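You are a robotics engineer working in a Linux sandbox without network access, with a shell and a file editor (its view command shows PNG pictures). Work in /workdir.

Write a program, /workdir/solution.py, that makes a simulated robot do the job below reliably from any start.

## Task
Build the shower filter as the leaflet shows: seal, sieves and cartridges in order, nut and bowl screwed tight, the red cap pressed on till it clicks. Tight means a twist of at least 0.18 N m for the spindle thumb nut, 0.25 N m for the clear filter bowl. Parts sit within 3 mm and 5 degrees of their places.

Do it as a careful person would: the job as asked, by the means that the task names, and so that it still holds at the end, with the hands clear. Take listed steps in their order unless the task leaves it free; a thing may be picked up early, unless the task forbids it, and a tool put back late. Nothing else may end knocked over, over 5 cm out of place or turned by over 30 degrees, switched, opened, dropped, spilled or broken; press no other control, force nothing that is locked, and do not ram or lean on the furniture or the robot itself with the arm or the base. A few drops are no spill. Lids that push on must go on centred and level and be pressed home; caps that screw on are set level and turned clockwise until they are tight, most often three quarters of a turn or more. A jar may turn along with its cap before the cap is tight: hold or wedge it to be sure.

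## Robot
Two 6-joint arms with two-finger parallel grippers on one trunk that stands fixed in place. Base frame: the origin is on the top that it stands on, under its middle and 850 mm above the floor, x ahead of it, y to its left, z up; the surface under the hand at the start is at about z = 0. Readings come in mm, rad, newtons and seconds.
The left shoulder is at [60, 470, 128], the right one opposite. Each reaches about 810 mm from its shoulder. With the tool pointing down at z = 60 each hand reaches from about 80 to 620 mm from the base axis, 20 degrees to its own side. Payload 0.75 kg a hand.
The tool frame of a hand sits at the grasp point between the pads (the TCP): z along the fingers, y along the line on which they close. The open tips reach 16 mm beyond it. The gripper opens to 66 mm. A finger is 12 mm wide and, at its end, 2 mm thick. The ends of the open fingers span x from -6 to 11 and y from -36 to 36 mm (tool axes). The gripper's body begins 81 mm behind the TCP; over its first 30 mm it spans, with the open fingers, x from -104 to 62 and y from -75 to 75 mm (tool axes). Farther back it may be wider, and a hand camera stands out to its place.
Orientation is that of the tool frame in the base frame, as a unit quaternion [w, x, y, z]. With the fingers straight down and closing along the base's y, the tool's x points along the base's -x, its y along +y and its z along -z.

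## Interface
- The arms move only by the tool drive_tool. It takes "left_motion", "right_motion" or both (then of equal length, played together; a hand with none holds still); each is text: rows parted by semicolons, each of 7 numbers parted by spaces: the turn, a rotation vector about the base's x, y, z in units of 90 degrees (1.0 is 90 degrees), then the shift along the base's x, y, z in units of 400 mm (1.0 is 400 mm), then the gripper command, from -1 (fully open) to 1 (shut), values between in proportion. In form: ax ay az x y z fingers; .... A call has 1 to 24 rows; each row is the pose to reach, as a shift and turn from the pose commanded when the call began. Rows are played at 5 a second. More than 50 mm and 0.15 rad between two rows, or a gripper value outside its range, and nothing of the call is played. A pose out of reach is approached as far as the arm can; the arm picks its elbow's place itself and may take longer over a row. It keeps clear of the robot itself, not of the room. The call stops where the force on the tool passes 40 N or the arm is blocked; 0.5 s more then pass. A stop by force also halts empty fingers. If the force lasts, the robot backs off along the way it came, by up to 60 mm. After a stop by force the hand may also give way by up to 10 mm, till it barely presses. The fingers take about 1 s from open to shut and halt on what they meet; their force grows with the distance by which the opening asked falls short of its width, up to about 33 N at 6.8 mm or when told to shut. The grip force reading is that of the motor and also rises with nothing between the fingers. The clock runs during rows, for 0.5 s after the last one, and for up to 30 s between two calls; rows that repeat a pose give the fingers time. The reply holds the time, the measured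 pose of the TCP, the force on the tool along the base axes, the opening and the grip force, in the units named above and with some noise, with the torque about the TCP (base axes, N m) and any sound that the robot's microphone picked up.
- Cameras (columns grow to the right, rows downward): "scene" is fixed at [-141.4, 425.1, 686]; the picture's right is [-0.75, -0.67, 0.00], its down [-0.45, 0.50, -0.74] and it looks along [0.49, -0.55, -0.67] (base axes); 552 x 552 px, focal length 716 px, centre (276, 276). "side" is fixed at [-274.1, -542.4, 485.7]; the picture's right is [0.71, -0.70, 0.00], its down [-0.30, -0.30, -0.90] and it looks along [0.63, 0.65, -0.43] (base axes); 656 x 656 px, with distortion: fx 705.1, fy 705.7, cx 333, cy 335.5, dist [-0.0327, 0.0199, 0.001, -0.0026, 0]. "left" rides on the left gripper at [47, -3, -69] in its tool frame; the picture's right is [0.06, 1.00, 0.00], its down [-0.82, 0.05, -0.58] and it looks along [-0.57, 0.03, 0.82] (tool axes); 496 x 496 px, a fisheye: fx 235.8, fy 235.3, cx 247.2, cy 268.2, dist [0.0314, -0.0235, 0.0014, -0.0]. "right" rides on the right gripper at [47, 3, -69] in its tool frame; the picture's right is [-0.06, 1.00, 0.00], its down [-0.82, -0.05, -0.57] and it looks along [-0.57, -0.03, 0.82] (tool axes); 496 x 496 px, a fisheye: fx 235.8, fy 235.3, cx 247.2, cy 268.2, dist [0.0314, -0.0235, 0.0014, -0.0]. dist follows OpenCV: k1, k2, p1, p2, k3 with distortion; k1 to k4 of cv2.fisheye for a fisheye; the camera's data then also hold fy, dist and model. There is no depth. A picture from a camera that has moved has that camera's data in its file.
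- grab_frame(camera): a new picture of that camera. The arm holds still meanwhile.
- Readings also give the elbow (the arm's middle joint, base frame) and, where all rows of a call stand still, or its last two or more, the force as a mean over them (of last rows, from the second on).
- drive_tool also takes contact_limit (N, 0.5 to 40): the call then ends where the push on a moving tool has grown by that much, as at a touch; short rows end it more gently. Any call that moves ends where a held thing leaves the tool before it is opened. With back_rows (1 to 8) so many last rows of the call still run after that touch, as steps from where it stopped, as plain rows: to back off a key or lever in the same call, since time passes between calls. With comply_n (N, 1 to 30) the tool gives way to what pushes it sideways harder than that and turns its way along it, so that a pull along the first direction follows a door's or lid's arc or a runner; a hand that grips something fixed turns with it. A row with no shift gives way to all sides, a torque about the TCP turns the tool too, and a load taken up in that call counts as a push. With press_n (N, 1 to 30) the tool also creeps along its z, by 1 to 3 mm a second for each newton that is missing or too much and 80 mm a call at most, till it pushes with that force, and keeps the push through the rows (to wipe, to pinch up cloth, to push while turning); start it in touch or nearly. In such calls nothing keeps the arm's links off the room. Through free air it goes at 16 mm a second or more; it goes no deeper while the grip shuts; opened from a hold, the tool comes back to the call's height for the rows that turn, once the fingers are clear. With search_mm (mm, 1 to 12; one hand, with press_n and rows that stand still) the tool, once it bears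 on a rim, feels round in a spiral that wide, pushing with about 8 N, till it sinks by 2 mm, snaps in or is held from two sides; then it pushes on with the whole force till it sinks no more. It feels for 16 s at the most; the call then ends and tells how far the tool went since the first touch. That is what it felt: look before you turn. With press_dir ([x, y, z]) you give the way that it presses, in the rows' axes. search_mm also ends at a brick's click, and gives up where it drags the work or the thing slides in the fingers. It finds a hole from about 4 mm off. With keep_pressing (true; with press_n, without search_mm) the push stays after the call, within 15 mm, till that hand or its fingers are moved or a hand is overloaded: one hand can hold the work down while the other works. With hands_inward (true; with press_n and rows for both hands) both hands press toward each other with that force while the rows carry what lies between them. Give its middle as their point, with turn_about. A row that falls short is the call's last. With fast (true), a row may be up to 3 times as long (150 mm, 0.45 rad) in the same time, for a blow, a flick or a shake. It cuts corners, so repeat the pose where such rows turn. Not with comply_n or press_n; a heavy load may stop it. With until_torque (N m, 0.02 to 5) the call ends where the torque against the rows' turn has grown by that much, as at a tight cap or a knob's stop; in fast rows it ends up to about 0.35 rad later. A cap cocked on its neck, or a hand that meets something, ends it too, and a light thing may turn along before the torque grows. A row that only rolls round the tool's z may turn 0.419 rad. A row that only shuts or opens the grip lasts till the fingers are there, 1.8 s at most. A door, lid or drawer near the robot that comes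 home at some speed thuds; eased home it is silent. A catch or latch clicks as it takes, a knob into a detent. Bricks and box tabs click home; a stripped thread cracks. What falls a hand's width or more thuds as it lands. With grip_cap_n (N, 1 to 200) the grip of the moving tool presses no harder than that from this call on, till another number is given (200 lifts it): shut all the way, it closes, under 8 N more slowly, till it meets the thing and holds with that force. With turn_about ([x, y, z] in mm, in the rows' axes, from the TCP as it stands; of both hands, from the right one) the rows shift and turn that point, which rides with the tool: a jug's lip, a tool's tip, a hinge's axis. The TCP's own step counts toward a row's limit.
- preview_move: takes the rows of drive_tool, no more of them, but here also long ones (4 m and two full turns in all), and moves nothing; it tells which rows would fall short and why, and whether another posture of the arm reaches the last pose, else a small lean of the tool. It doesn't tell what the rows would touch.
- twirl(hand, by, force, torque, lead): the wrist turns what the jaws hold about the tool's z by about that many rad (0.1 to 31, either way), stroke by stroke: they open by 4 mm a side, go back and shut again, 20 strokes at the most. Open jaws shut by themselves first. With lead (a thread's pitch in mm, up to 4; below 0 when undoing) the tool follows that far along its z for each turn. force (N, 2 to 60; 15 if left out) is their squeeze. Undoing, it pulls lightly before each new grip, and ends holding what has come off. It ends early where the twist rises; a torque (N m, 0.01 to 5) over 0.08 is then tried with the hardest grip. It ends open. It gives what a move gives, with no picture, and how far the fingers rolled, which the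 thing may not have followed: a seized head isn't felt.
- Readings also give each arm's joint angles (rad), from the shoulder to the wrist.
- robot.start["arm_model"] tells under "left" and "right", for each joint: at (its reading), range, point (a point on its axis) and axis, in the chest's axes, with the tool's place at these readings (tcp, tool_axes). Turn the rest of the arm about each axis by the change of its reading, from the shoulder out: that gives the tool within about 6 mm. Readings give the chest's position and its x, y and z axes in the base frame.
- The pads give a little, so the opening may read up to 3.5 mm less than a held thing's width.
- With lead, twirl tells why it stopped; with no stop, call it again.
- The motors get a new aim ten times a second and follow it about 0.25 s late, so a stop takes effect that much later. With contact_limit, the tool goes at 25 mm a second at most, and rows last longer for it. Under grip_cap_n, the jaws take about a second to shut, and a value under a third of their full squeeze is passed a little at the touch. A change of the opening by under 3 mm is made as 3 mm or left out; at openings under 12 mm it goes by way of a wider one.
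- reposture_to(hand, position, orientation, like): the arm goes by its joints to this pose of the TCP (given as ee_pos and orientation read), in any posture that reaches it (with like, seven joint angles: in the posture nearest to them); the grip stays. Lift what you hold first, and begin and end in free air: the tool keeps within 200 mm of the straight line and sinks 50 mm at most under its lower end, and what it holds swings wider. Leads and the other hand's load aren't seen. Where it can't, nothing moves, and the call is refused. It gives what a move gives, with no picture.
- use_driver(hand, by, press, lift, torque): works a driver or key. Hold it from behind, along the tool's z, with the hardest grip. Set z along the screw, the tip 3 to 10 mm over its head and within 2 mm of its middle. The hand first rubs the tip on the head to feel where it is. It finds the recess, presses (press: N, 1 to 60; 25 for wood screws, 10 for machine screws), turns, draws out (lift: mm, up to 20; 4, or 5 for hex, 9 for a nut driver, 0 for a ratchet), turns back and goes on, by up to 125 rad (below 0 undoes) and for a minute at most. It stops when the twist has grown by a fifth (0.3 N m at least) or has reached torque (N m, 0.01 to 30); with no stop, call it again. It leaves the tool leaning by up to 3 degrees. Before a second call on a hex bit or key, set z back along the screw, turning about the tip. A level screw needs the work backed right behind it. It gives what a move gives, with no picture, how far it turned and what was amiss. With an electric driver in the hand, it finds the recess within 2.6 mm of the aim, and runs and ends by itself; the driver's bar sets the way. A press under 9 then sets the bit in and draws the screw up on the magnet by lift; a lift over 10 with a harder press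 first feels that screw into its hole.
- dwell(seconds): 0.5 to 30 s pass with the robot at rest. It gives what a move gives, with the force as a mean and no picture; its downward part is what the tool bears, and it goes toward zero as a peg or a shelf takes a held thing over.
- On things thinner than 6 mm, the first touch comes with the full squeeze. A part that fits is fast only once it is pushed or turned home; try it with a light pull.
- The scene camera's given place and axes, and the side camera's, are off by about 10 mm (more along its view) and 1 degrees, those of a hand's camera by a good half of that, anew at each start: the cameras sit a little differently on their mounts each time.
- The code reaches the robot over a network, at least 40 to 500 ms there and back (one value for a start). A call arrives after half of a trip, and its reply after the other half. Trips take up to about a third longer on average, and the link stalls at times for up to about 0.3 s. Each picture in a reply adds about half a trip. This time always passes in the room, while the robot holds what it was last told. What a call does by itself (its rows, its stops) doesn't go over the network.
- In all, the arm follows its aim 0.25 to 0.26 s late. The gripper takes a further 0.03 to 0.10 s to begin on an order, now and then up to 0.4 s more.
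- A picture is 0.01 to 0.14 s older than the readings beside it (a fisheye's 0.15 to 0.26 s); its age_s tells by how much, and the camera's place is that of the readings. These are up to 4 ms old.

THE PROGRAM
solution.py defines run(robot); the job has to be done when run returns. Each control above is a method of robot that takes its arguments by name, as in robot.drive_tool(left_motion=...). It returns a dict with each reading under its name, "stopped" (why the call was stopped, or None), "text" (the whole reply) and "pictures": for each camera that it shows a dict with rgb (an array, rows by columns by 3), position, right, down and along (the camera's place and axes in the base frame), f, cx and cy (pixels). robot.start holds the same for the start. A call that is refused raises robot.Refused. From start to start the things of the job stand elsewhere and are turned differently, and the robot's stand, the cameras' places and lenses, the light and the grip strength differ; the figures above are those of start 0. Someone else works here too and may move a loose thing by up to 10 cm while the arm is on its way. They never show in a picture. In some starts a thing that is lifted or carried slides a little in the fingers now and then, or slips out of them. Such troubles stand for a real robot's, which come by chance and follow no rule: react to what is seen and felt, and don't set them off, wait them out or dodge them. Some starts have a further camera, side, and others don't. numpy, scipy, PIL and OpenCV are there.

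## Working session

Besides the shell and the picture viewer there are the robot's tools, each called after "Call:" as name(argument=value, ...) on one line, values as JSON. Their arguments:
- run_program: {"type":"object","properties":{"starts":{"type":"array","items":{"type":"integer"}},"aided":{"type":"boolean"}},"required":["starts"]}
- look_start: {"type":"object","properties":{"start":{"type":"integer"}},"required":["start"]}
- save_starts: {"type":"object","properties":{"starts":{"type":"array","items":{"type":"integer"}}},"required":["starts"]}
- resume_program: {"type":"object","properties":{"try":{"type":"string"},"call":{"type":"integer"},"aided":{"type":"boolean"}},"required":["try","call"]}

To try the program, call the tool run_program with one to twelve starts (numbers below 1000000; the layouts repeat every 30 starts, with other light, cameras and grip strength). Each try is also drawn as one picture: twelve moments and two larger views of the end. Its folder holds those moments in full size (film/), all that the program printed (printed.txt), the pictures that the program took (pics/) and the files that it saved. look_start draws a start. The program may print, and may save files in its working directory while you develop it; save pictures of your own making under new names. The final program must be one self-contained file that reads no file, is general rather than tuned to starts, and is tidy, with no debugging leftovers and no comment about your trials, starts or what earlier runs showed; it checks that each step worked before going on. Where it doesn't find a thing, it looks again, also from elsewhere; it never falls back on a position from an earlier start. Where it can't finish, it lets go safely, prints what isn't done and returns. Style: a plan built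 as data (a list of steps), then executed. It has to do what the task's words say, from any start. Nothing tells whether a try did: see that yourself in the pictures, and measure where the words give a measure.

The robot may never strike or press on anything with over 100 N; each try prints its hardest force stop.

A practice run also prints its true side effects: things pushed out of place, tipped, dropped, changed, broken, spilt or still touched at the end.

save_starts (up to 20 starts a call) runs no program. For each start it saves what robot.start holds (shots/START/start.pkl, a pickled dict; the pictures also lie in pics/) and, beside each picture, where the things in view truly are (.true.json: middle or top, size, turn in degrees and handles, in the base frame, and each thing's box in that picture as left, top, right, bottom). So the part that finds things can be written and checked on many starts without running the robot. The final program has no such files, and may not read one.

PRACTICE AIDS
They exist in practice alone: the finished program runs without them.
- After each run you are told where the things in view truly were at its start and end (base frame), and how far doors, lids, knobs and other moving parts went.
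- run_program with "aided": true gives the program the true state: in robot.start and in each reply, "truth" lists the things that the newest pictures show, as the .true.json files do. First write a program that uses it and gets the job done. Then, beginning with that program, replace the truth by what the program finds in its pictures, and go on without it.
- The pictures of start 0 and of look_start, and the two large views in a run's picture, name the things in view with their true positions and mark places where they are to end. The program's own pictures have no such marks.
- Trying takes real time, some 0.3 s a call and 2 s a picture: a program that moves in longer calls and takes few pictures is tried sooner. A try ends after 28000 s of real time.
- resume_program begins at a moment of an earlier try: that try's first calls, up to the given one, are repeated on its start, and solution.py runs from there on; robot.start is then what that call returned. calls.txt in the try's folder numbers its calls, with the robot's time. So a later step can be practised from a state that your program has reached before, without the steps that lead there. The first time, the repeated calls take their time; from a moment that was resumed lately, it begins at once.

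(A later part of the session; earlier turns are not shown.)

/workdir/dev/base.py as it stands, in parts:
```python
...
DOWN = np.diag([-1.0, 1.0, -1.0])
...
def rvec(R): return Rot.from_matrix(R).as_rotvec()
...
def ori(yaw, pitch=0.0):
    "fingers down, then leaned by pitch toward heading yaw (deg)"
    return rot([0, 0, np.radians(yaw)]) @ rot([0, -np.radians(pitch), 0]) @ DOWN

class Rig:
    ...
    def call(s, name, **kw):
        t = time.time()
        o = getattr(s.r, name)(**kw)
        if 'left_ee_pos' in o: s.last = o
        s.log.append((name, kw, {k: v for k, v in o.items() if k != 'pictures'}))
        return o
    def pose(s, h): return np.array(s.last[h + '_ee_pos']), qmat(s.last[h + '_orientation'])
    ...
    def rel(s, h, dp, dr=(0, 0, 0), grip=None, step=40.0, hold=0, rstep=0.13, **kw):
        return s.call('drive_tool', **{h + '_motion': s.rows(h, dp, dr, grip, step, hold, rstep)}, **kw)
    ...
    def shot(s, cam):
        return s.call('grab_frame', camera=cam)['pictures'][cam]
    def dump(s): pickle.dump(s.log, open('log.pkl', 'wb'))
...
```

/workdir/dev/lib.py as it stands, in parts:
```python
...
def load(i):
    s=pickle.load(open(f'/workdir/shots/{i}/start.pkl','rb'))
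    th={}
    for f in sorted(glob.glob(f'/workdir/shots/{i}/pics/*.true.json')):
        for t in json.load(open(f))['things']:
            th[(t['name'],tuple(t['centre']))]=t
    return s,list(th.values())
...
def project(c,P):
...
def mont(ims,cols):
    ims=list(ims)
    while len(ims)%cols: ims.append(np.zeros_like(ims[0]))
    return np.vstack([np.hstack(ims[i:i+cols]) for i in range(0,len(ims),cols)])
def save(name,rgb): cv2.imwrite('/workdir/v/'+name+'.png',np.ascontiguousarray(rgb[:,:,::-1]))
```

View /workdir/v/m.png

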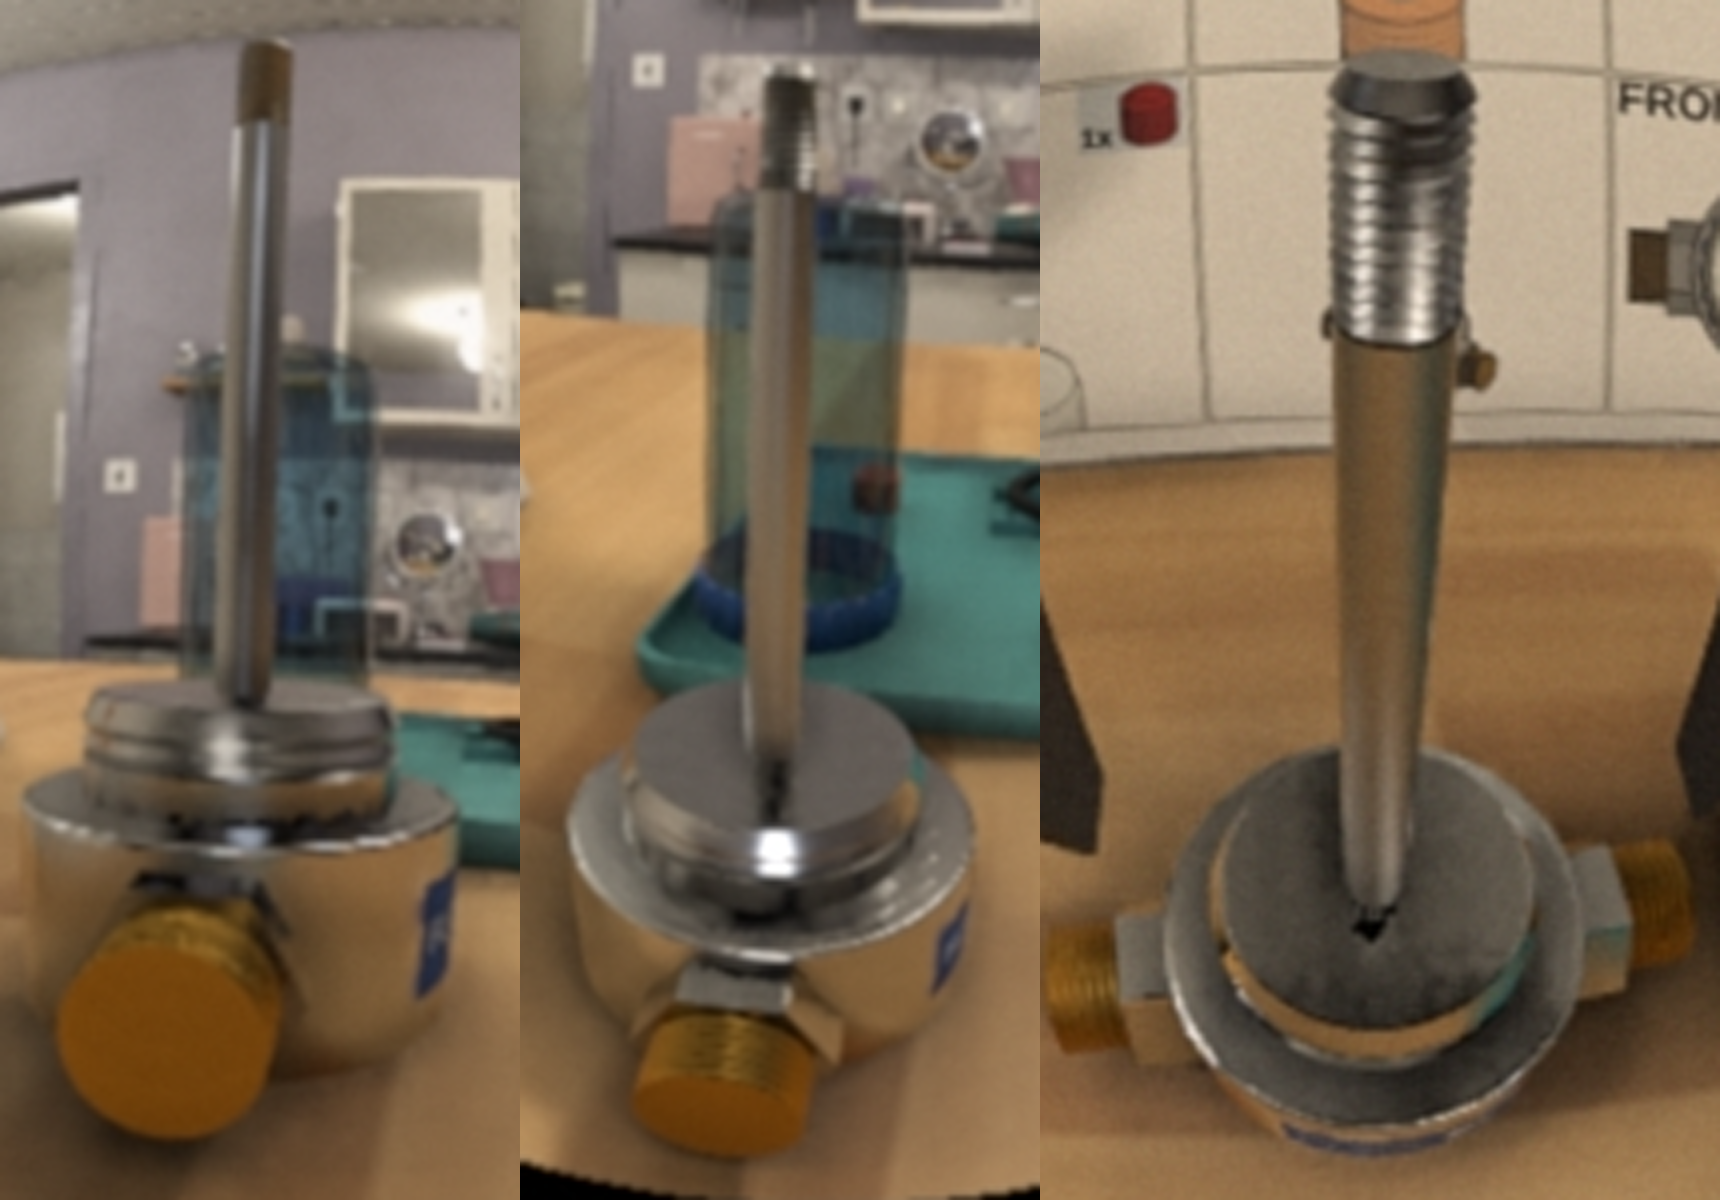

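```bash
cd /workdir; cat >> dev/lib.py <<'E'
def circ(c,r,z,n=48):
    a=np.linspace(0,2*np.pi,n+1); return np.stack([c[0]+r*np.cos(a),c[1]+r*np.sin(a),z+0*a],1)
def wires(th):
    W=[]
    for t in th:
        c=t['centre'];s=t['size'];z0,z1=t['foot_top_z'];n=t['name']
        if 'tray' in n:
            a=np.radians(t['yaw']);u=np.array([np.cos(a),np.sin(a),0]);v=np.array([-u[1],u[0],0])
            k=[(1,1),(1,-1),(-1,-1),(-1,1),(1,1)]
            P=[np.array([c[0],c[1],12])+u*s[0]/2*i+v*s[1]/2*j for i,j in k]
            W.append(np.vstack([np.linspace(P[i],P[i+1],20) for i in range(4)]))
        elif 'head' in n:
            W+= [circ(c,31,32),circ(c,21,46),circ(c,4,142)]
        elif 'bowl' in n: W+=[circ(c,27,4),circ(c,5,134)]
        elif 'leaflet' in n: pass
        else: W.append(circ(c,s[0]/2,z1))
    return W
def draw(c,W,k=1,col=(255,0,255),im=None):
    if im is None: im=cv2.resize(c['rgb'],None,fx=k,fy=k,interpolation=cv2.INTER_CUBIC)
    for w in W:
        uv=(project(c,w)+0.5)*k-0.5
        cv2.polylines(im,[np.round(uv*16).astype(np.int32)],False,col,1,cv2.LINE_AA,4)
    return im
E
cat > /tmp/a.py <<'E'
import sys; sys.path.insert(0,'/workdir/dev')
from lib import *
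ims=[]
for i in range(8):
    s,th=load(i)
    for cam in ('left','right'):
        ims.append(draw(s['pictures'][cam],wires(th))[:300])
save('m',mont(ims,4))
E
python3 /tmp/a.py
```

```text
(no output)
```

View /workdir/v/m.png

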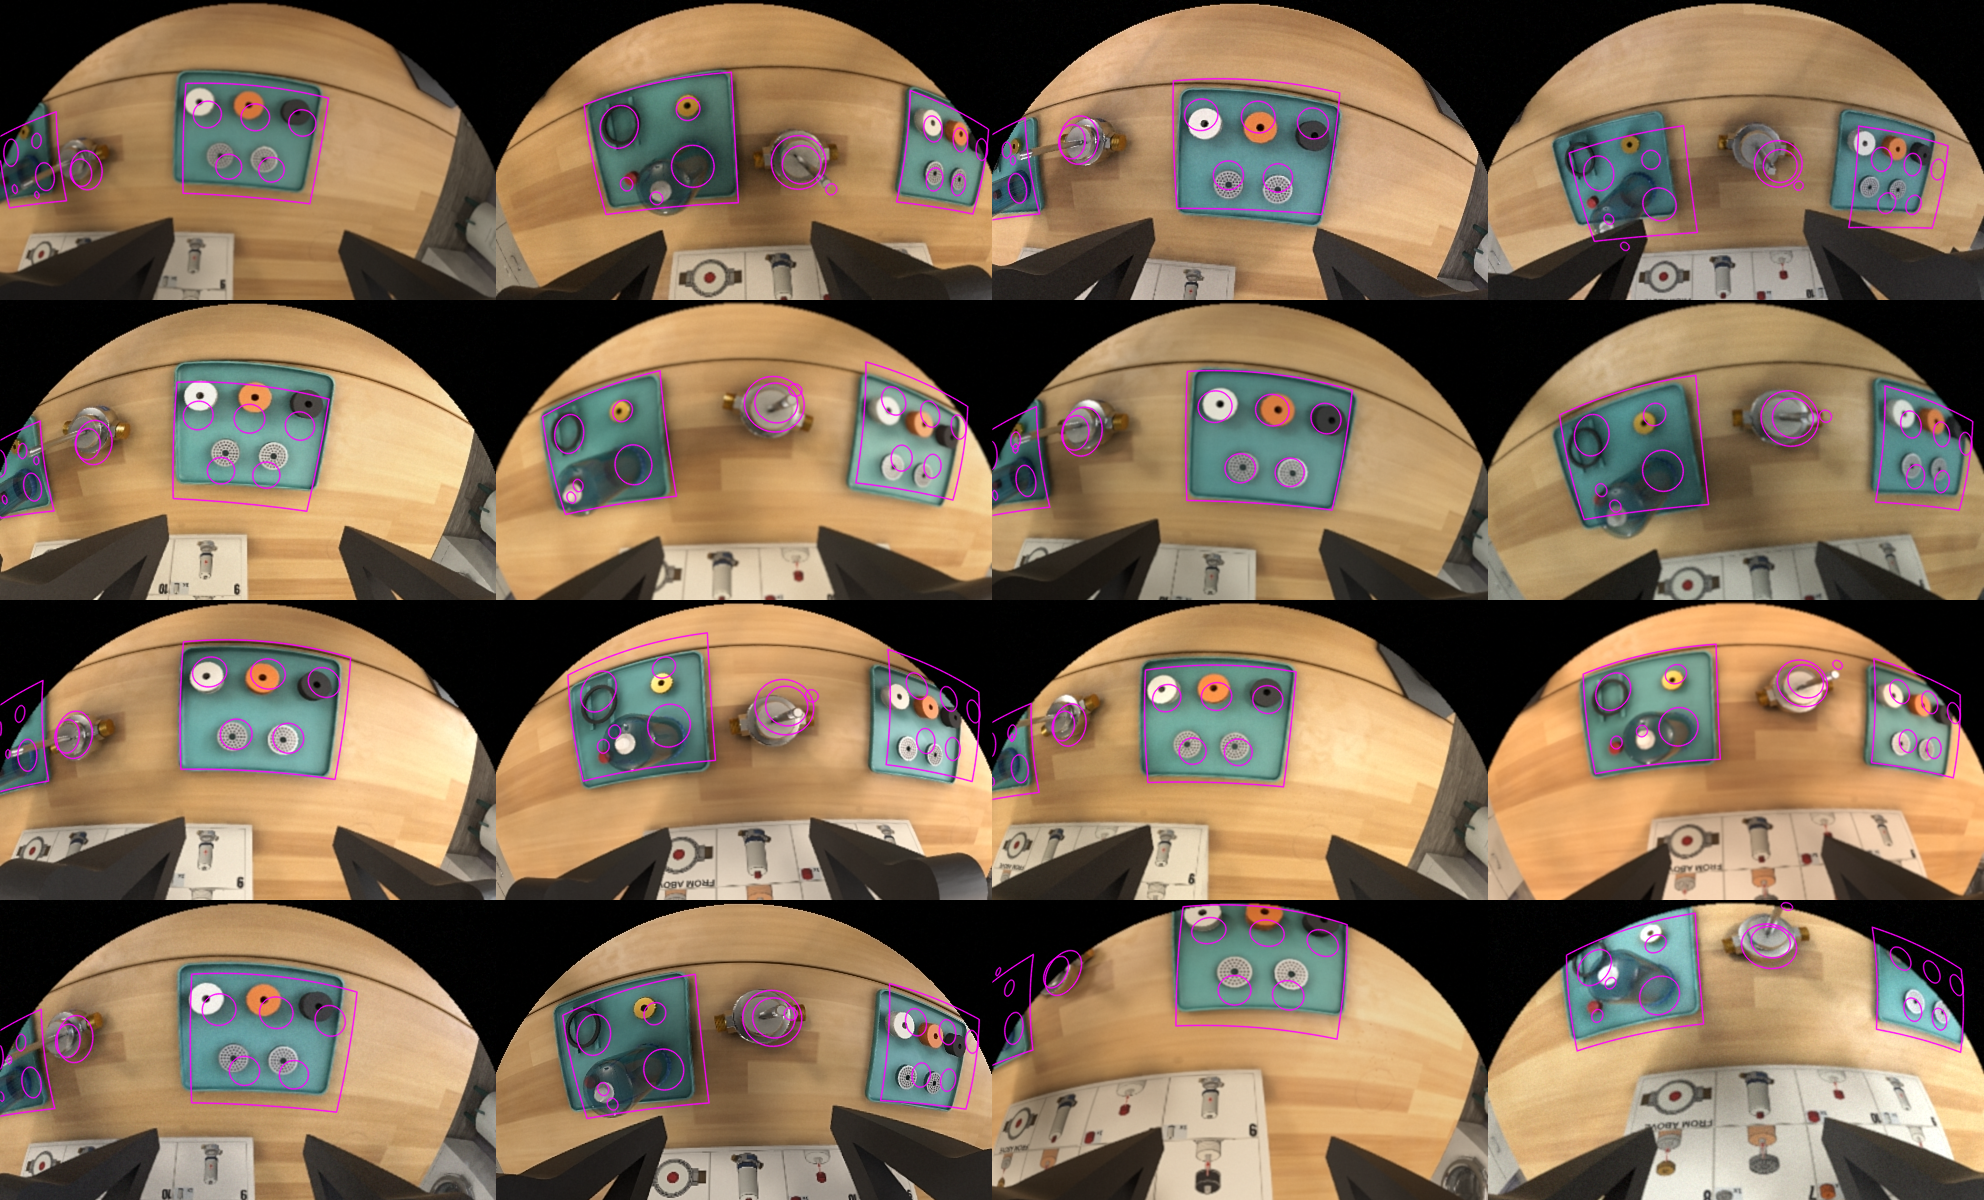

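```bash
cd /workdir; cat > /tmp/a.py <<'E'
import sys; sys.path.insert(0,'/workdir/dev')
from lib import *
R='runs/003_start0/pics/'
def crop(f,x,y,w,h,k):
    im=cv2.imread(f)[:,:,::-1][y:y+h,x:x+w]
    return cv2.resize(im,None,fx=k,fy=k,interpolation=cv2.INTER_CUBIC)
a=crop(R+'020_right.png',120,10,330,280,3)
b=crop(R+'033_left.png',90,40,330,280,3)
c=crop('shots/4/pics/000_scene.png',310,270,242,280,3)
d=crop('shots/0/pics/000_side.png',380,350,240,250,3.36)
top=np.hstack([a,b]); bot=np.hstack([c,d[:840]])
bot=np.pad(bot,((0,0),(0,top.shape[1]-bot.shape[1]),(0,0)))
save('m',np.vstack([top,bot]))
E
python3 /tmp/a.py
```

```text
(no output)
```

View /workdir/v/m.png

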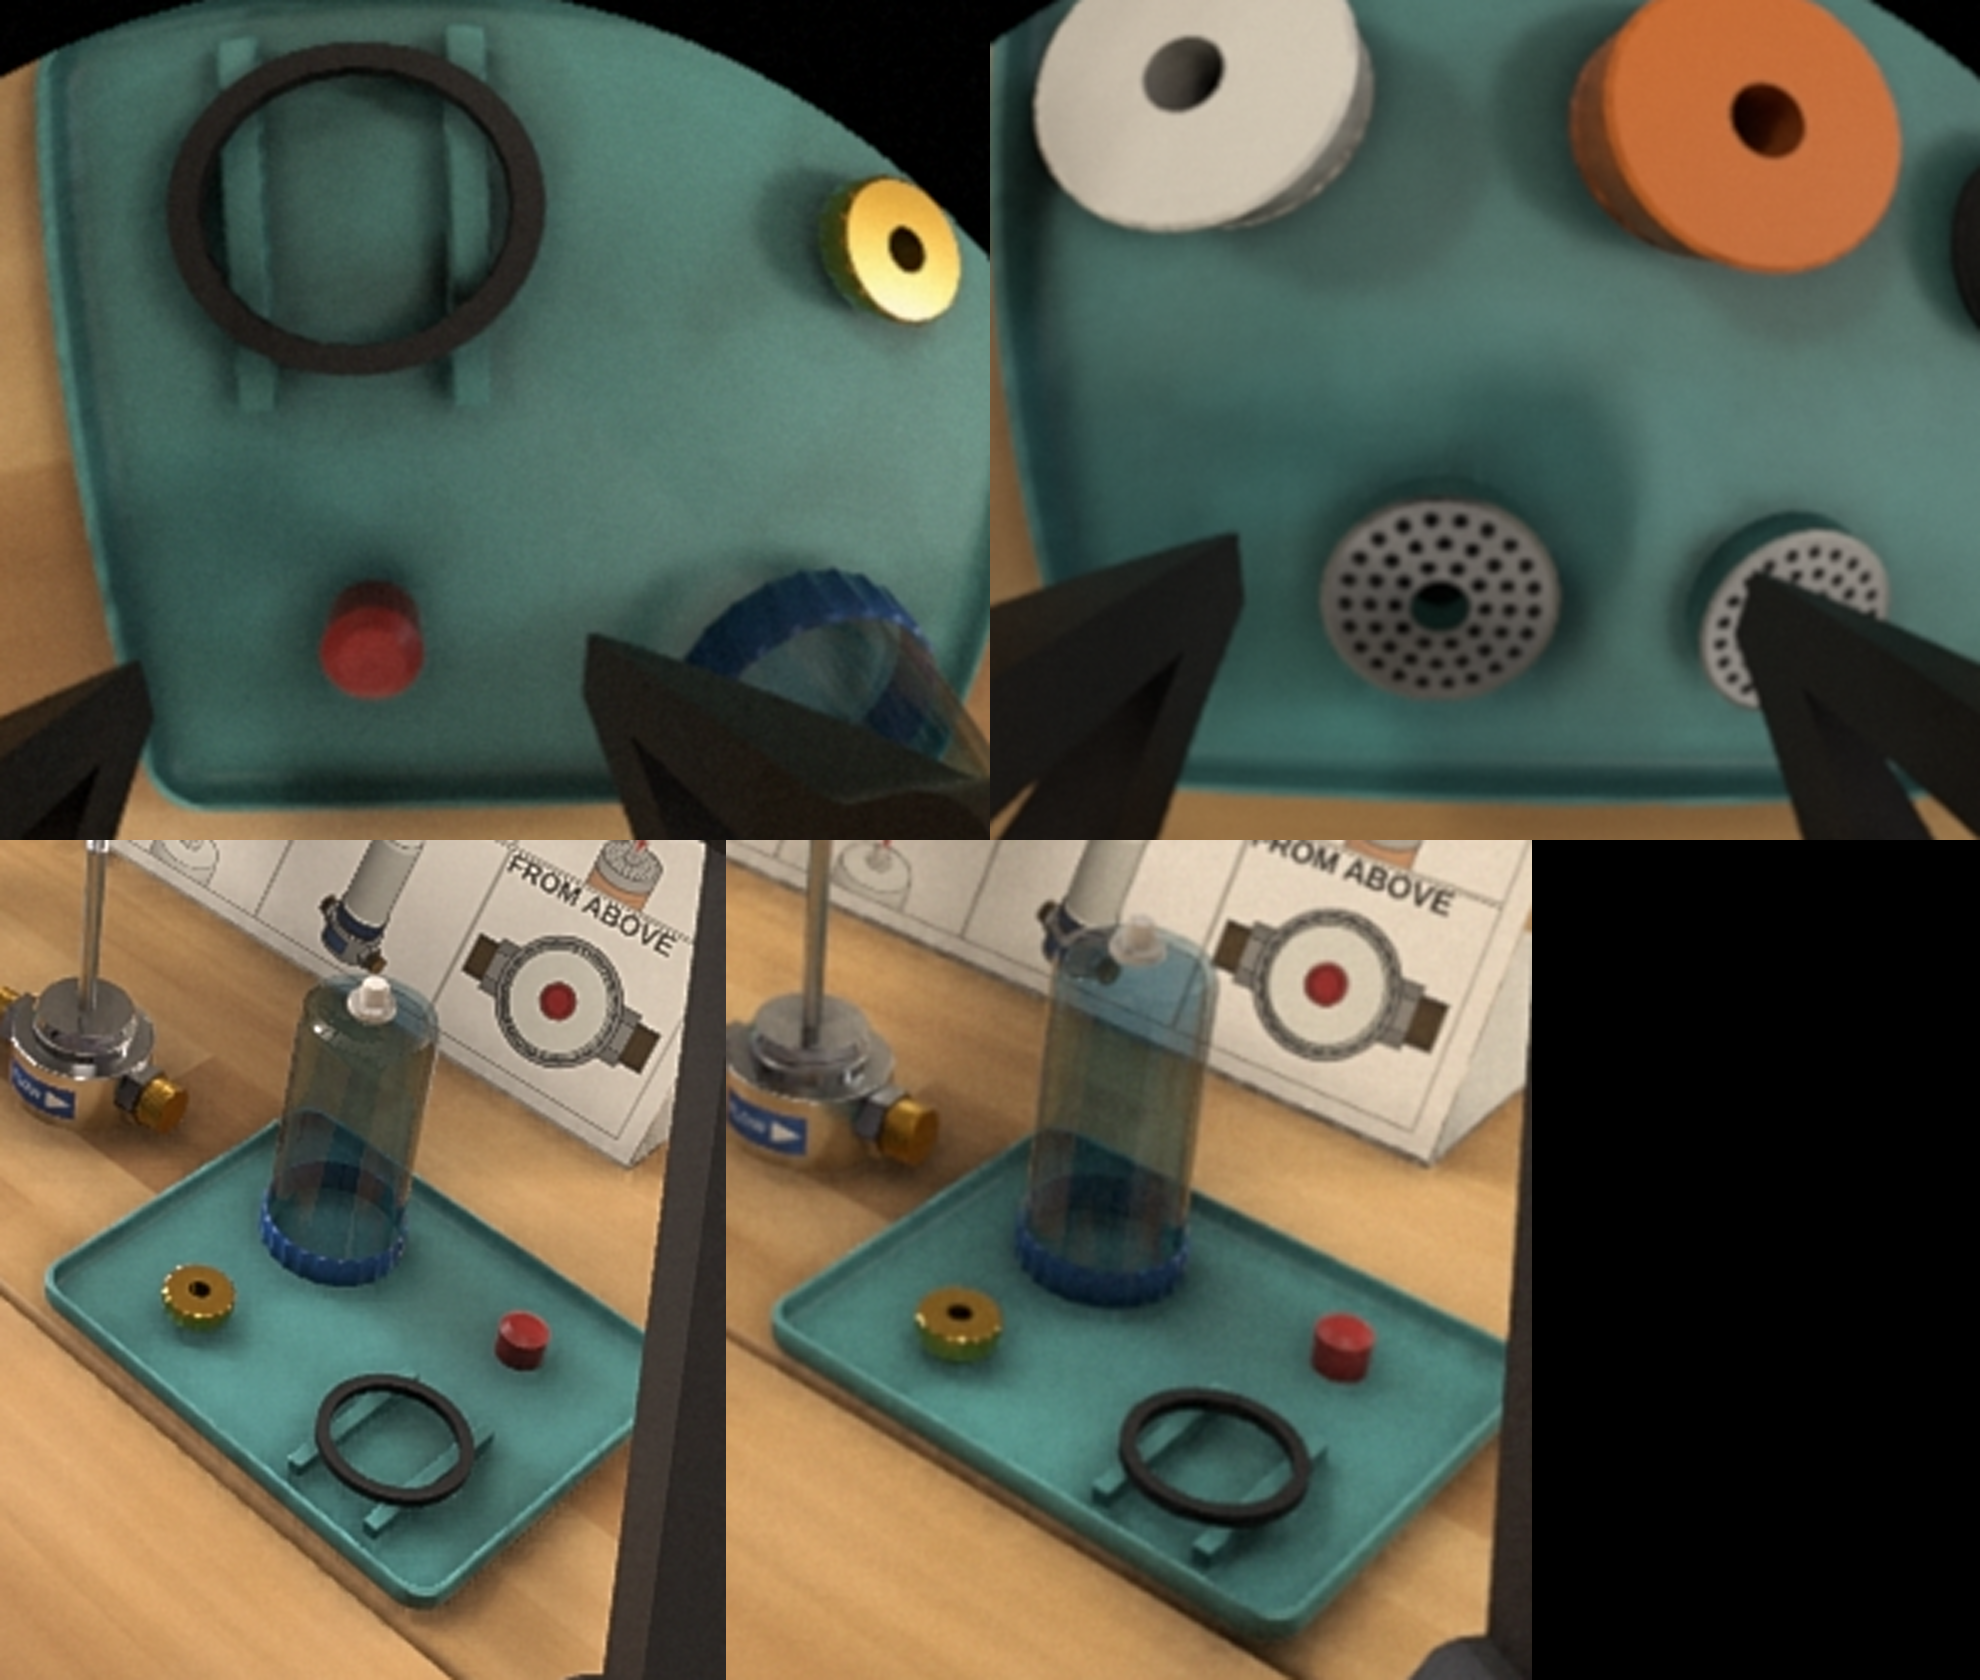

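```bash
cd /workdir; cat > dev/e2.py <<'E'
def run(robot):
    g = Rig(robot)
    cmd = {h: list(g.pose(h)) for h in ('left', 'right')}
    for h in cmd: cmd[h][1] = DOWN
    def go(h, p, R, **kw):
        p = np.array(p, float)
        o = g.rel(h, p - cmd[h][0], rvec(R @ cmd[h][1].T), **kw); cmd[h] = [p, R]
        g.log[-1][2]['cmd'] = (h, p, R)
        p1, R1 = g.pose(h)
        print(h, np.round(p, 1), 'err', np.round(p1 - p, 1), np.round(np.degrees(rvec(R1 @ R.T)), 2), o['stopped'], 'F', o[h + '_contact_force'], o['t'])
    try:
        go('left', [200, 330, 260], ori(0))
        p = np.array([290., -70, 220]); go('right', p, ori(0))
        for ax in (2, 0, 1):
            for d in [3] * 4 + [-3] * 8 + [3] * 4:
                p = p.copy(); p[ax] += d; go('right', p, ori(0))
        go('right', p + [0, 0, -40], ori(0)); go('right', p, ori(0))
        for k in range(4):
            o = g.call('dwell', seconds=1.0 + k); print(np.round(np.array(o['right_ee_pos']) - p, 1), o['t'])
        rng = np.random.default_rng(1)
        T = [t for t in robot.start['truth'] if 'head' in t['name']][0]['centre']
        for h, sg in (('right', -1), ('left', 1)):
            for i in range(16):
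                p = [T[0] + rng.uniform(-60, 30), sg * rng.uniform(0 if h == 'right' else -60, 260), rng.uniform(185, 260)]
                yaw = rng.uniform(-50, 50) if i < 8 else -sg * rng.uniform(0, 90)
                go(h, p, ori(yaw, 0 if i < 4 else rng.uniform(-15, 25)), hold=2); g.shot(h)
                g.log[-1][2]['at'] = g.last
            go(h, [200, 330 * sg, 260], ori(0))
    finally:
        g.dump()
E
cat dev/base.py dev/e2.py > solution.py
```

```text
(no output)
```

Call:
run_program(starts=[0,1,2], aided=true)

```text
start 0: the program ran to its end; ended at 124 s after 122 calls; force stops 0; side effects: none; picture: runs/004_start0/film.png
truly, at the start (base frame, mm): filter head middle [321.0, -82.0, 71.0], turned -84.0 degrees; seal ring middle [255.0, -291.0, 14.0], turned -91.0 degrees; sieve disc middle [331.0, 195.0, 8.0], turned -92.0 degrees; sieve disc middle [330.0, 135.0, 8.0], turned -92.0 degrees; white floss cartridge middle [257.0, 106.0, 15.0], turned -92.0 degrees; black carbon cartridge middle [260.0, 228.0, 15.0], turned -92.0 degrees; orange bead cartridge middle [259.0, 167.0, 15.0], turned -92.0 degrees; spindle thumb nut middle [252.0, -201.0, 11.0], turned -91.0 degrees; clear filter bowl middle [323.0, -207.0, 69.0], turned -91.0 degrees; red vent cap middle [330.0, -293.0, 12.0], turned -91.0 degrees; filter parts tray middle [291.0, -247.0, 6.0], turned -91.0 degrees; shower filter leaflet middle [550.0, -50.0, 133.0], turned -90.0 degrees; cartridge tray middle [294.0, 166.0, 6.0], turned -92.0 degrees
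truly, at the end (base frame, mm): filter head middle [321.0, -82.0, 71.0], turned -84.0 degrees; seal ring middle [255.0, -291.0, 14.0], turned -91.0 degrees; sieve disc middle [331.0, 195.0, 8.0], turned -92.0 degrees; sieve disc middle [330.0, 135.0, 8.0], turned -92.0 degrees; white floss cartridge middle [257.0, 106.0, 15.0], turned -92.0 degrees; black carbon cartridge middle [260.0, 228.0, 15.0], turned -92.0 degrees; orange bead cartridge middle [259.0, 167.0, 15.0], turned -92.0 degrees; spindle thumb nut middle [252.0, -201.0, 11.0], turned -91.0 degrees; clear filter bowl middle [323.0, -207.0, 69.0], turned -91.0 degrees; red vent cap middle [330.0, -293.0, 12.0], turned -91.0 degrees; filter parts tray middle [291.0, -247.0, 6.0], turned -91.0 degrees; cartridge tray middle [294.0, 166.0, 6.0], turned -92.0 degrees
] [ 0.05 -0.14 -1.12] None F [-2.0, -4.4, -2.4] 71.7
right [ 337.7 -154.2  204.5] err [ -5.1 -11.4   3.4] [-0.21  0.78 -1.59] None F [-3.6, -2.8, -1.8] 74.7
right [ 307.  -195.8  196.1] err [-2.  -9.6 -2.5] [-0.8   1.94 -1.32] None F [2.8, 4.3, 0.9] 76.2
right [331.8 -49.8 245.2] err [ -3.  -17.4   1.6] [ 0.02 -0.48  0.24] None F [-3.6, -6.1, -3.0] 78.7
right [ 338.  -223.9  250.7] err [  0.2 -14.   -4.1] [0.04 1.15 0.61] None F [4.3, 4.1, 2.7] 80.8
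right [ 261.6 -167.9  239. ] err [ -1.9 -15.5  -4.1] [-0.4   1.61  0.03] None F [3.7, 4.3, 2.1] 82.8
right [ 280.4 -166.2  245.4] err [ -6.3 -18.4   1.8] [0.73 0.88 0.27] None F [-3.4, -3.4, -2.3] 84.2
right [ 304.4 -232.6  216.7] err [ -2.9 -14.   -2.8] [-0.2   1.19  0.54] None F [3.2, 3.2, 0.9] 86.3
right [ 200. -330.  260.] err [ -1.  -16.3   3.2] [-0.11 -0.34  0.8 ] None F [2.6, 2.2, 2.0] 88.6
left [321.6 234.1 247. ] err [-2.   2.6  3.2] [ 0.54  0.19 -0.63] None F [-3.8, 2.9, -3.5] 90.8
left [320.4  18.6 242.6] err [-0.2  7.1 -0.9] [0.7  0.41 1.43] None F [-3.0, 4.8, -1.8] 93.4
left [335.8 -39.9 246.9] err [-15.2  64.8  -6.1] [0.86 0.46 6.14] None F [-1.0, 1.2, 0.8] 94.2
left [294.8  41.4 236.9] err [-16.   59.3 -16.8] [1.67 0.83 5.43] None F [3.2, -6.5, 3.1] 96.0
left [296.7 -58.1 204.7] err [-14.   63.2  -5.7] [ 1.4  -0.31  5.79] None F [-4.2, 8.6, -3.8] 97.9
left [318.   61.7 239.4] err [-14.7  58.9 -13.4] [1.68 0.84 5.4 ] None F [3.7, -6.0, 3.0] 99.7
left [339.1 142.3 245.8] err [-14.9  60.6  -9.6] [0.65 1.26 5.85] None F [3.7, -4.1, 1.5] 101.7
left [278.7 258.8 203.2] err [-14.7  58.6  -4.7] [1.7  0.13 5.85] None F [4.4, -2.5, 0.6] 103.5
left [284.2 184.2 237.3] err [-17.3  65.9  -0.9] [-0.06  0.52  5.74] None F [-2.4, 4.0, -2.2] 105.2
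left [298.9 152.8 219.2] err [-15.3  60.9  -6.2] [-0.31  2.61  5.57] None F [2.9, -3.8, 1.2] 107.6
left [326.4  56.8 218.6] err [-15.6  64.6  -2.6] [ 1.07 -0.41  5.45] None F [-3.8, 5.5, -3.5] 109.6
left [279.3  30.8 208.6] err [-15.3  61.2 -13.9] [0.9  1.31 5.55] None F [2.8, -5.5, 1.8] 111.2
left [348.5 187.9 244.3] err [-13.1  60.3  -7.7] [0.43 2.22 5.65] None F [3.4, -2.4, 0.7] 113.5
left [343.6 160.7 222.5] err [-17.3  64.1  -2.2] [-0.28  0.08  5.44] None F [-2.2, 3.6, -2.4] 116.3
left [280.2 -17.5 223. ] err [-17.7  62.4  -2.7] [ 0.29 -0.01  6.07] None F [-2.9, 7.7, -3.7] 119.1
left [330.2 108.2 196.2] err [-16.5  61.3 -13.8] [1.5  1.75 5.91] None F [3.5, -4.2, 2.6] 121.0
left [200. 330. 260.] err [-13.6  61.7  -0.2] [0.   0.11 4.81] None F [2.1, -2.1, 2.3] 124.0

start 1: the program ran to its end; ended at 144 s after 122 calls; force stops 0; side effects: none; picture: runs/004_start1/film.png
truly, at the start (base frame, mm): filter head middle [278.0, -45.0, 71.0], turned -97.0 degrees; seal ring middle [265.0, -305.0, 14.0], turned -90.0 degrees; sieve disc middle [334.0, 201.0, 8.0], turned -89.0 degrees; sieve disc middle [335.0, 141.0, 8.0], turned -89.0 degrees; white floss cartridge middle [263.0, 109.0, 15.0], turned -89.0 degrees; black carbon cartridge middle [262.0, 231.0, 15.0], turned -89.0 degrees; orange bead cartridge middle [263.0, 170.0, 15.0], turned -89.0 degrees; spindle thumb nut middle [260.0, -215.0, 11.0], turned -90.0 degrees; clear filter bowl middle [332.0, -220.0, 69.0], turned -90.0 degrees; red vent cap middle [340.0, -305.0, 12.0], turned -90.0 degrees; cartridge tray middle [298.0, 170.0, 6.0], turned -89.0 degrees; filter parts tray middle [300.0, -260.0, 6.0], turned -90.0 degrees; shower filter leaflet middle [550.0, -50.0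, 133.0], turned -90.0 degrees
truly, at the end (base frame, mm): filter head middle [278.0, -45.0, 71.0], turned -97.0 degrees; seal ring middle [265.0, -305.0, 14.0], turned -90.0 degrees; sieve disc middle [334.0, 201.0, 8.0], turned -89.0 degrees; sieve disc middle [335.0, 141.0, 8.0], turned -89.0 degrees; white floss cartridge middle [263.0, 109.0, 15.0], turned -89.0 degrees; black carbon cartridge middle [262.0, 231.0, 15.0], turned -89.0 degrees; orange bead cartridge middle [263.0, 170.0, 15.0], turned -89.0 degrees; spindle thumb nut middle [260.0, -215.0, 11.0], turned -90.0 degrees; clear filter bowl middle [332.0, -220.0, 69.0], turned -90.0 degrees; red vent cap middle [340.0, -305.0, 12.0], turned -90.0 degrees; filter parts tray middle [300.0, -260.0, 6.0], turned -90.0 degrees; cartridge tray middle [298.0, 170.0, 6.0], turned -89.0 degrees
9.5] err [-2.3 -3.   4. ] [-0.23  0.07  0.47] None F [-1.8, -4.3, -1.7] 82.5
right [ 294.7 -154.2  204.5] err [-2.8 -2.5  3.1] [-0.44  0.98 -0.02] None F [-3.1, -3.6, -2.8] 85.8
right [ 264.  -195.8  196.1] err [-1.5  0.2 -1.4] [-1.29  1.6   0.19] None F [2.0, 4.5, 1.1] 87.6
right [288.8 -49.8 245.2] err [ 0.5 -1.   2.7] [-0.11  0.21  0.02] None F [-5.4, -7.3, -4.3] 90.8
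right [ 295.  -223.9  250.7] err [ 1.2  2.7 -3.7] [-0.95  1.74  0.11] None F [3.8, 4.1, 2.2] 93.2
right [ 218.6 -167.9  239. ] err [-0.5 -1.   1.9] [-0.74  0.91 -0.36] None F [0.1, 1.2, 0.5] 95.6
right [ 237.4 -166.2  245.4] err [-3.2 -2.2  4.2] [ 0.08  0.86 -0.29] None F [-2.2, -3.3, -2.6] 97.3
right [ 261.4 -232.6  216.7] err [ 0.8  0.5 -1.4] [-1.21  1.58  0.27] None F [2.2, 3.8, -0.2] 99.7
right [ 200. -330.  260.] err [1.7 2.2 4.4] [0.11 0.34 0.46] None F [2.7, 1.1, 1.6] 102.3
left [278.6 234.1 247. ] err [-1.6  3.3  3. ] [ 0.14  0.29 -0.27] None F [-1.9, 2.9, -3.2] 104.6
left [277.4  18.6 242.6] err [-0.2  0.7  1.6] [0.36 0.5  0.23] None F [-3.0, 7.3, -4.2] 108.0
left [292.8 -39.9 246.9] err [-10.6  44.9  -2.7] [0.1  0.33 3.75] None F [-2.0, 3.6, -1.9] 109.2
left [251.8  41.4 236.9] err [ -9.8  43.  -12.6] [1.73 1.05 3.54] None F [3.1, -5.8, 1.4] 111.4
left [253.7 -58.1 204.7] err [-10.6  45.8  -3.4] [ 0.96 -0.15  3.53] None F [-3.4, 8.1, -2.8] 113.6
left [275.   61.7 239.4] err [-12.2  41.8 -12.3] [1.26 0.79 3.06] None F [3.0, -5.4, 1.6] 115.8
left [296.1 142.3 245.8] err [-10.5  42.4  -7.2] [0.55 1.14 3.42] None F [2.3, -4.5, 1.9] 118.2
left [235.7 258.8 203.2] err [-9.5 42.4 -1.3] [0.85 0.58 3.62] None F [2.4, -2.2, 1.6] 120.3
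left [241.2 184.2 237.3] err [-13.6  47.5   0.4] [-0.06  0.52  3.43] None F [-2.1, 2.8, -2.3] 122.3
left [255.9 152.8 219.2] err [-11.5  43.8  -4.2] [0.32 1.73 3.1 ] None F [2.7, -4.8, 1.7] 125.1
left [283.4  56.8 218.6] err [-12.   47.   -1.5] [0.65 0.01 3.46] None F [-2.9, 5.1, -2.5] 127.5
left [236.3  30.8 208.6] err [-10.7  43.7 -11.9] [1.18 1.33 3.34] None F [1.8, -5.3, 2.7] 129.5
left [305.5 187.9 244.3] err [-9.9 42.5 -5.5] [0.66 1.68 3.37] None F [3.2, -3.5, 1.3] 132.1
left [300.6 160.7 222.5] err [-13.4  46.9  -0.8] [-0.39  0.55  3.25] None F [-2.9, 1.8, -2.2] 135.2
left [237.2 -17.5 223. ] err [-11.5  46.6  -2.8] [0.58 0.11 3.59] None F [-2.0, 6.8, -3.2] 138.4
left [287.2 108.2 196.2] err [-12.1  43.8  -9.1] [1.67 1.41 3.73] None F [2.2, -4.0, 2.1] 140.6
left [200. 330. 260.] err [-11.2  41.7   1. ] [-0.11  0.23  2.98] None F [1.5, -2.2, 1.2] 143.9

start 2: the program ran to its end; ended at 155 s after 122 calls; force stops 0; side effects: none; picture: runs/004_start2/film.png
truly, at the start (base frame, mm): filter head middle [278.0, -42.0, 71.0], turned -105.0 degrees; seal ring middle [265.0, -305.0, 14.0], turned -90.0 degrees; sieve disc middle [333.0, 191.0, 8.0], turned -93.0 degrees; sieve disc middle [330.0, 131.0, 8.0], turned -93.0 degrees; white floss cartridge middle [257.0, 103.0, 15.0], turned -93.0 degrees; black carbon cartridge middle [263.0, 225.0, 15.0], turned -93.0 degrees; orange bead cartridge middle [260.0, 164.0, 15.0], turned -93.0 degrees; spindle thumb nut middle [260.0, -215.0, 11.0], turned -90.0 degrees; clear filter bowl middle [332.0, -220.0, 69.0], turned -90.0 degrees; red vent cap middle [340.0, -305.0, 12.0], turned -90.0 degrees; shower filter leaflet middle [550.0, -50.0, 133.0], turned -90.0 degrees; cartridge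 tray middle [295.0, 163.0, 6.0], turned -93.0 degrees; filter parts tray middle [300.0, -260.0, 6.0], turned -90.0 degrees
truly, at the end (base frame, mm): filter head middle [278.0, -42.0, 71.0], turned -105.0 degrees; seal ring middle [265.0, -305.0, 14.0], turned -90.0 degrees; sieve disc middle [333.0, 191.0, 8.0], turned -93.0 degrees; sieve disc middle [330.0, 131.0, 8.0], turned -93.0 degrees; white floss cartridge middle [257.0, 103.0, 15.0], turned -93.0 degrees; black carbon cartridge middle [263.0, 225.0, 15.0], turned -93.0 degrees; orange bead cartridge middle [260.0, 164.0, 15.0], turned -93.0 degrees; spindle thumb nut middle [260.0, -215.0, 11.0], turned -90.0 degrees; clear filter bowl middle [332.0, -220.0, 69.0], turned -90.0 degrees; red vent cap middle [340.0, -305.0, 12.0], turned -90.0 degrees; filter parts tray middle [300.0, -260.0, 6.0], turned -90.0 degrees; cartridge tray middle [295.0, 163.0, 6.0], turned -93.0 degrees
] err [-1.2 -1.3  5.6] [ 0.02 -0.26  0.49] None F [-1.9, -4.0, -1.9] 88.7
right [ 294.7 -154.2  204.5] err [-2.4 -1.9  5.9] [-0.32  0.63  0.13] None F [-3.7, -4.3, -2.4] 92.3
right [ 264.  -195.8  196.1] err [-0.3  0.1  0.1] [-1.26  1.76  0.21] None F [2.1, 3.2, 0.7] 94.2
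right [288.8 -49.8 245.2] err [ 0.9 -0.6  3.8] [ 0.23  0.13 -0.14] None F [-4.9, -6.6, -3.7] 97.6
right [ 295.  -223.9  250.7] err [ 0.3  2.6 -0.6] [-0.91  1.63  0.01] None F [2.5, 3.1, 2.8] 100.2
right [ 218.6 -167.9  239. ] err [ 1.3 -0.6  1.7] [-1.02  1.27 -0.37] None F [1.2, 2.3, 1.6] 102.8
right [ 237.4 -166.2  245.4] err [-2.7 -1.7  5. ] [-0.32  1.12 -0.15] None F [-3.2, -3.6, -2.4] 104.7
right [ 261.4 -232.6  216.7] err [0.4 1.  0.7] [-0.85  1.38  0.26] None F [3.0, 4.1, 1.9] 107.3
right [ 200. -330.  260.] err [1.6 2.2 6.6] [0.   0.23 0.57] None F [2.2, 3.3, 1.0] 110.2
left [278.6 234.1 247. ] err [-2.8  5.   2.4] [ 0.72  0.37 -0.02] None F [-2.9, 3.6, -2.4] 112.5
left [277.4  18.6 242.6] err [0.3 2.3 1.1] [0.31 0.28 0.12] None F [-3.5, 9.4, -5.1] 116.1
left [292.8 -39.9 246.9] err [-10.5  46.3  -3.2] [0.57 0.31 3.53] None F [-2.0, 4.0, -1.5] 117.5
left [251.8  41.4 236.9] err [-11.4  42.1 -13. ] [1.78 0.8  3.54] None F [2.9, -7.1, 2.4] 119.8
left [253.7 -58.1 204.7] err [-11.8  44.6  -3.2] [ 1.09 -0.16  3.63] None F [-2.9, 7.6, -2.0] 122.1
left [275.   61.7 239.4] err [-12.2  41.3 -13.9] [1.62 0.72 3.29] None F [3.4, -5.8, 1.4] 124.5
left [296.1 142.3 245.8] err [-13.   41.6  -7.3] [0.78 1.11 3.32] None F [3.2, -5.1, 2.3] 127.1
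left [235.7 258.8 203.2] err [-12.8  43.3  -0.2] [1.2  0.04 3.57] None F [2.6, -3.0, 0.8] 129.5
left [241.2 184.2 237.3] err [-15.5  47.6   1.2] [0.39 0.36 3.43] None F [-2.1, 3.1, -2.4] 131.7
left [255.9 152.8 219.2] err [-12.   43.8  -5.3] [0.77 1.91 3.27] None F [2.6, -4.7, 1.2] 134.7
left [283.4  56.8 218.6] err [-13.6  47.5  -1.6] [ 0.67 -0.24  3.22] None F [-3.6, 5.6, -3.3] 137.3
left [236.3  30.8 208.6] err [-10.7  42.8 -14.1] [1.36 1.04 3.13] None F [2.3, -6.5, 1.9] 139.5
left [305.5 187.9 244.3] err [-10.   41.7  -6.6] [0.52 1.49 3.48] None F [4.1, -3.1, 0.6] 142.2
left [300.6 160.7 222.5] err [-13.8  46.7  -1.1] [-0.07  0.3   3.49] None F [-2.3, 3.4, -3.6] 145.6
left [237.2 -17.5 223. ] err [-10.8  47.   -1.8] [0.49 0.17 4.01] None F [-3.0, 7.2, -3.3] 149.0
left [287.2 108.2 196.2] err [-11.6  42.4 -10.1] [1.52 1.24 3.57] None F [3.7, -5.1, 2.0] 151.4
left [200. 330. 260.] err [-10.9  42.6   1.9] [-0.11  0.    2.75] None F [1.5, -1.2, 2.4] 155.0
```

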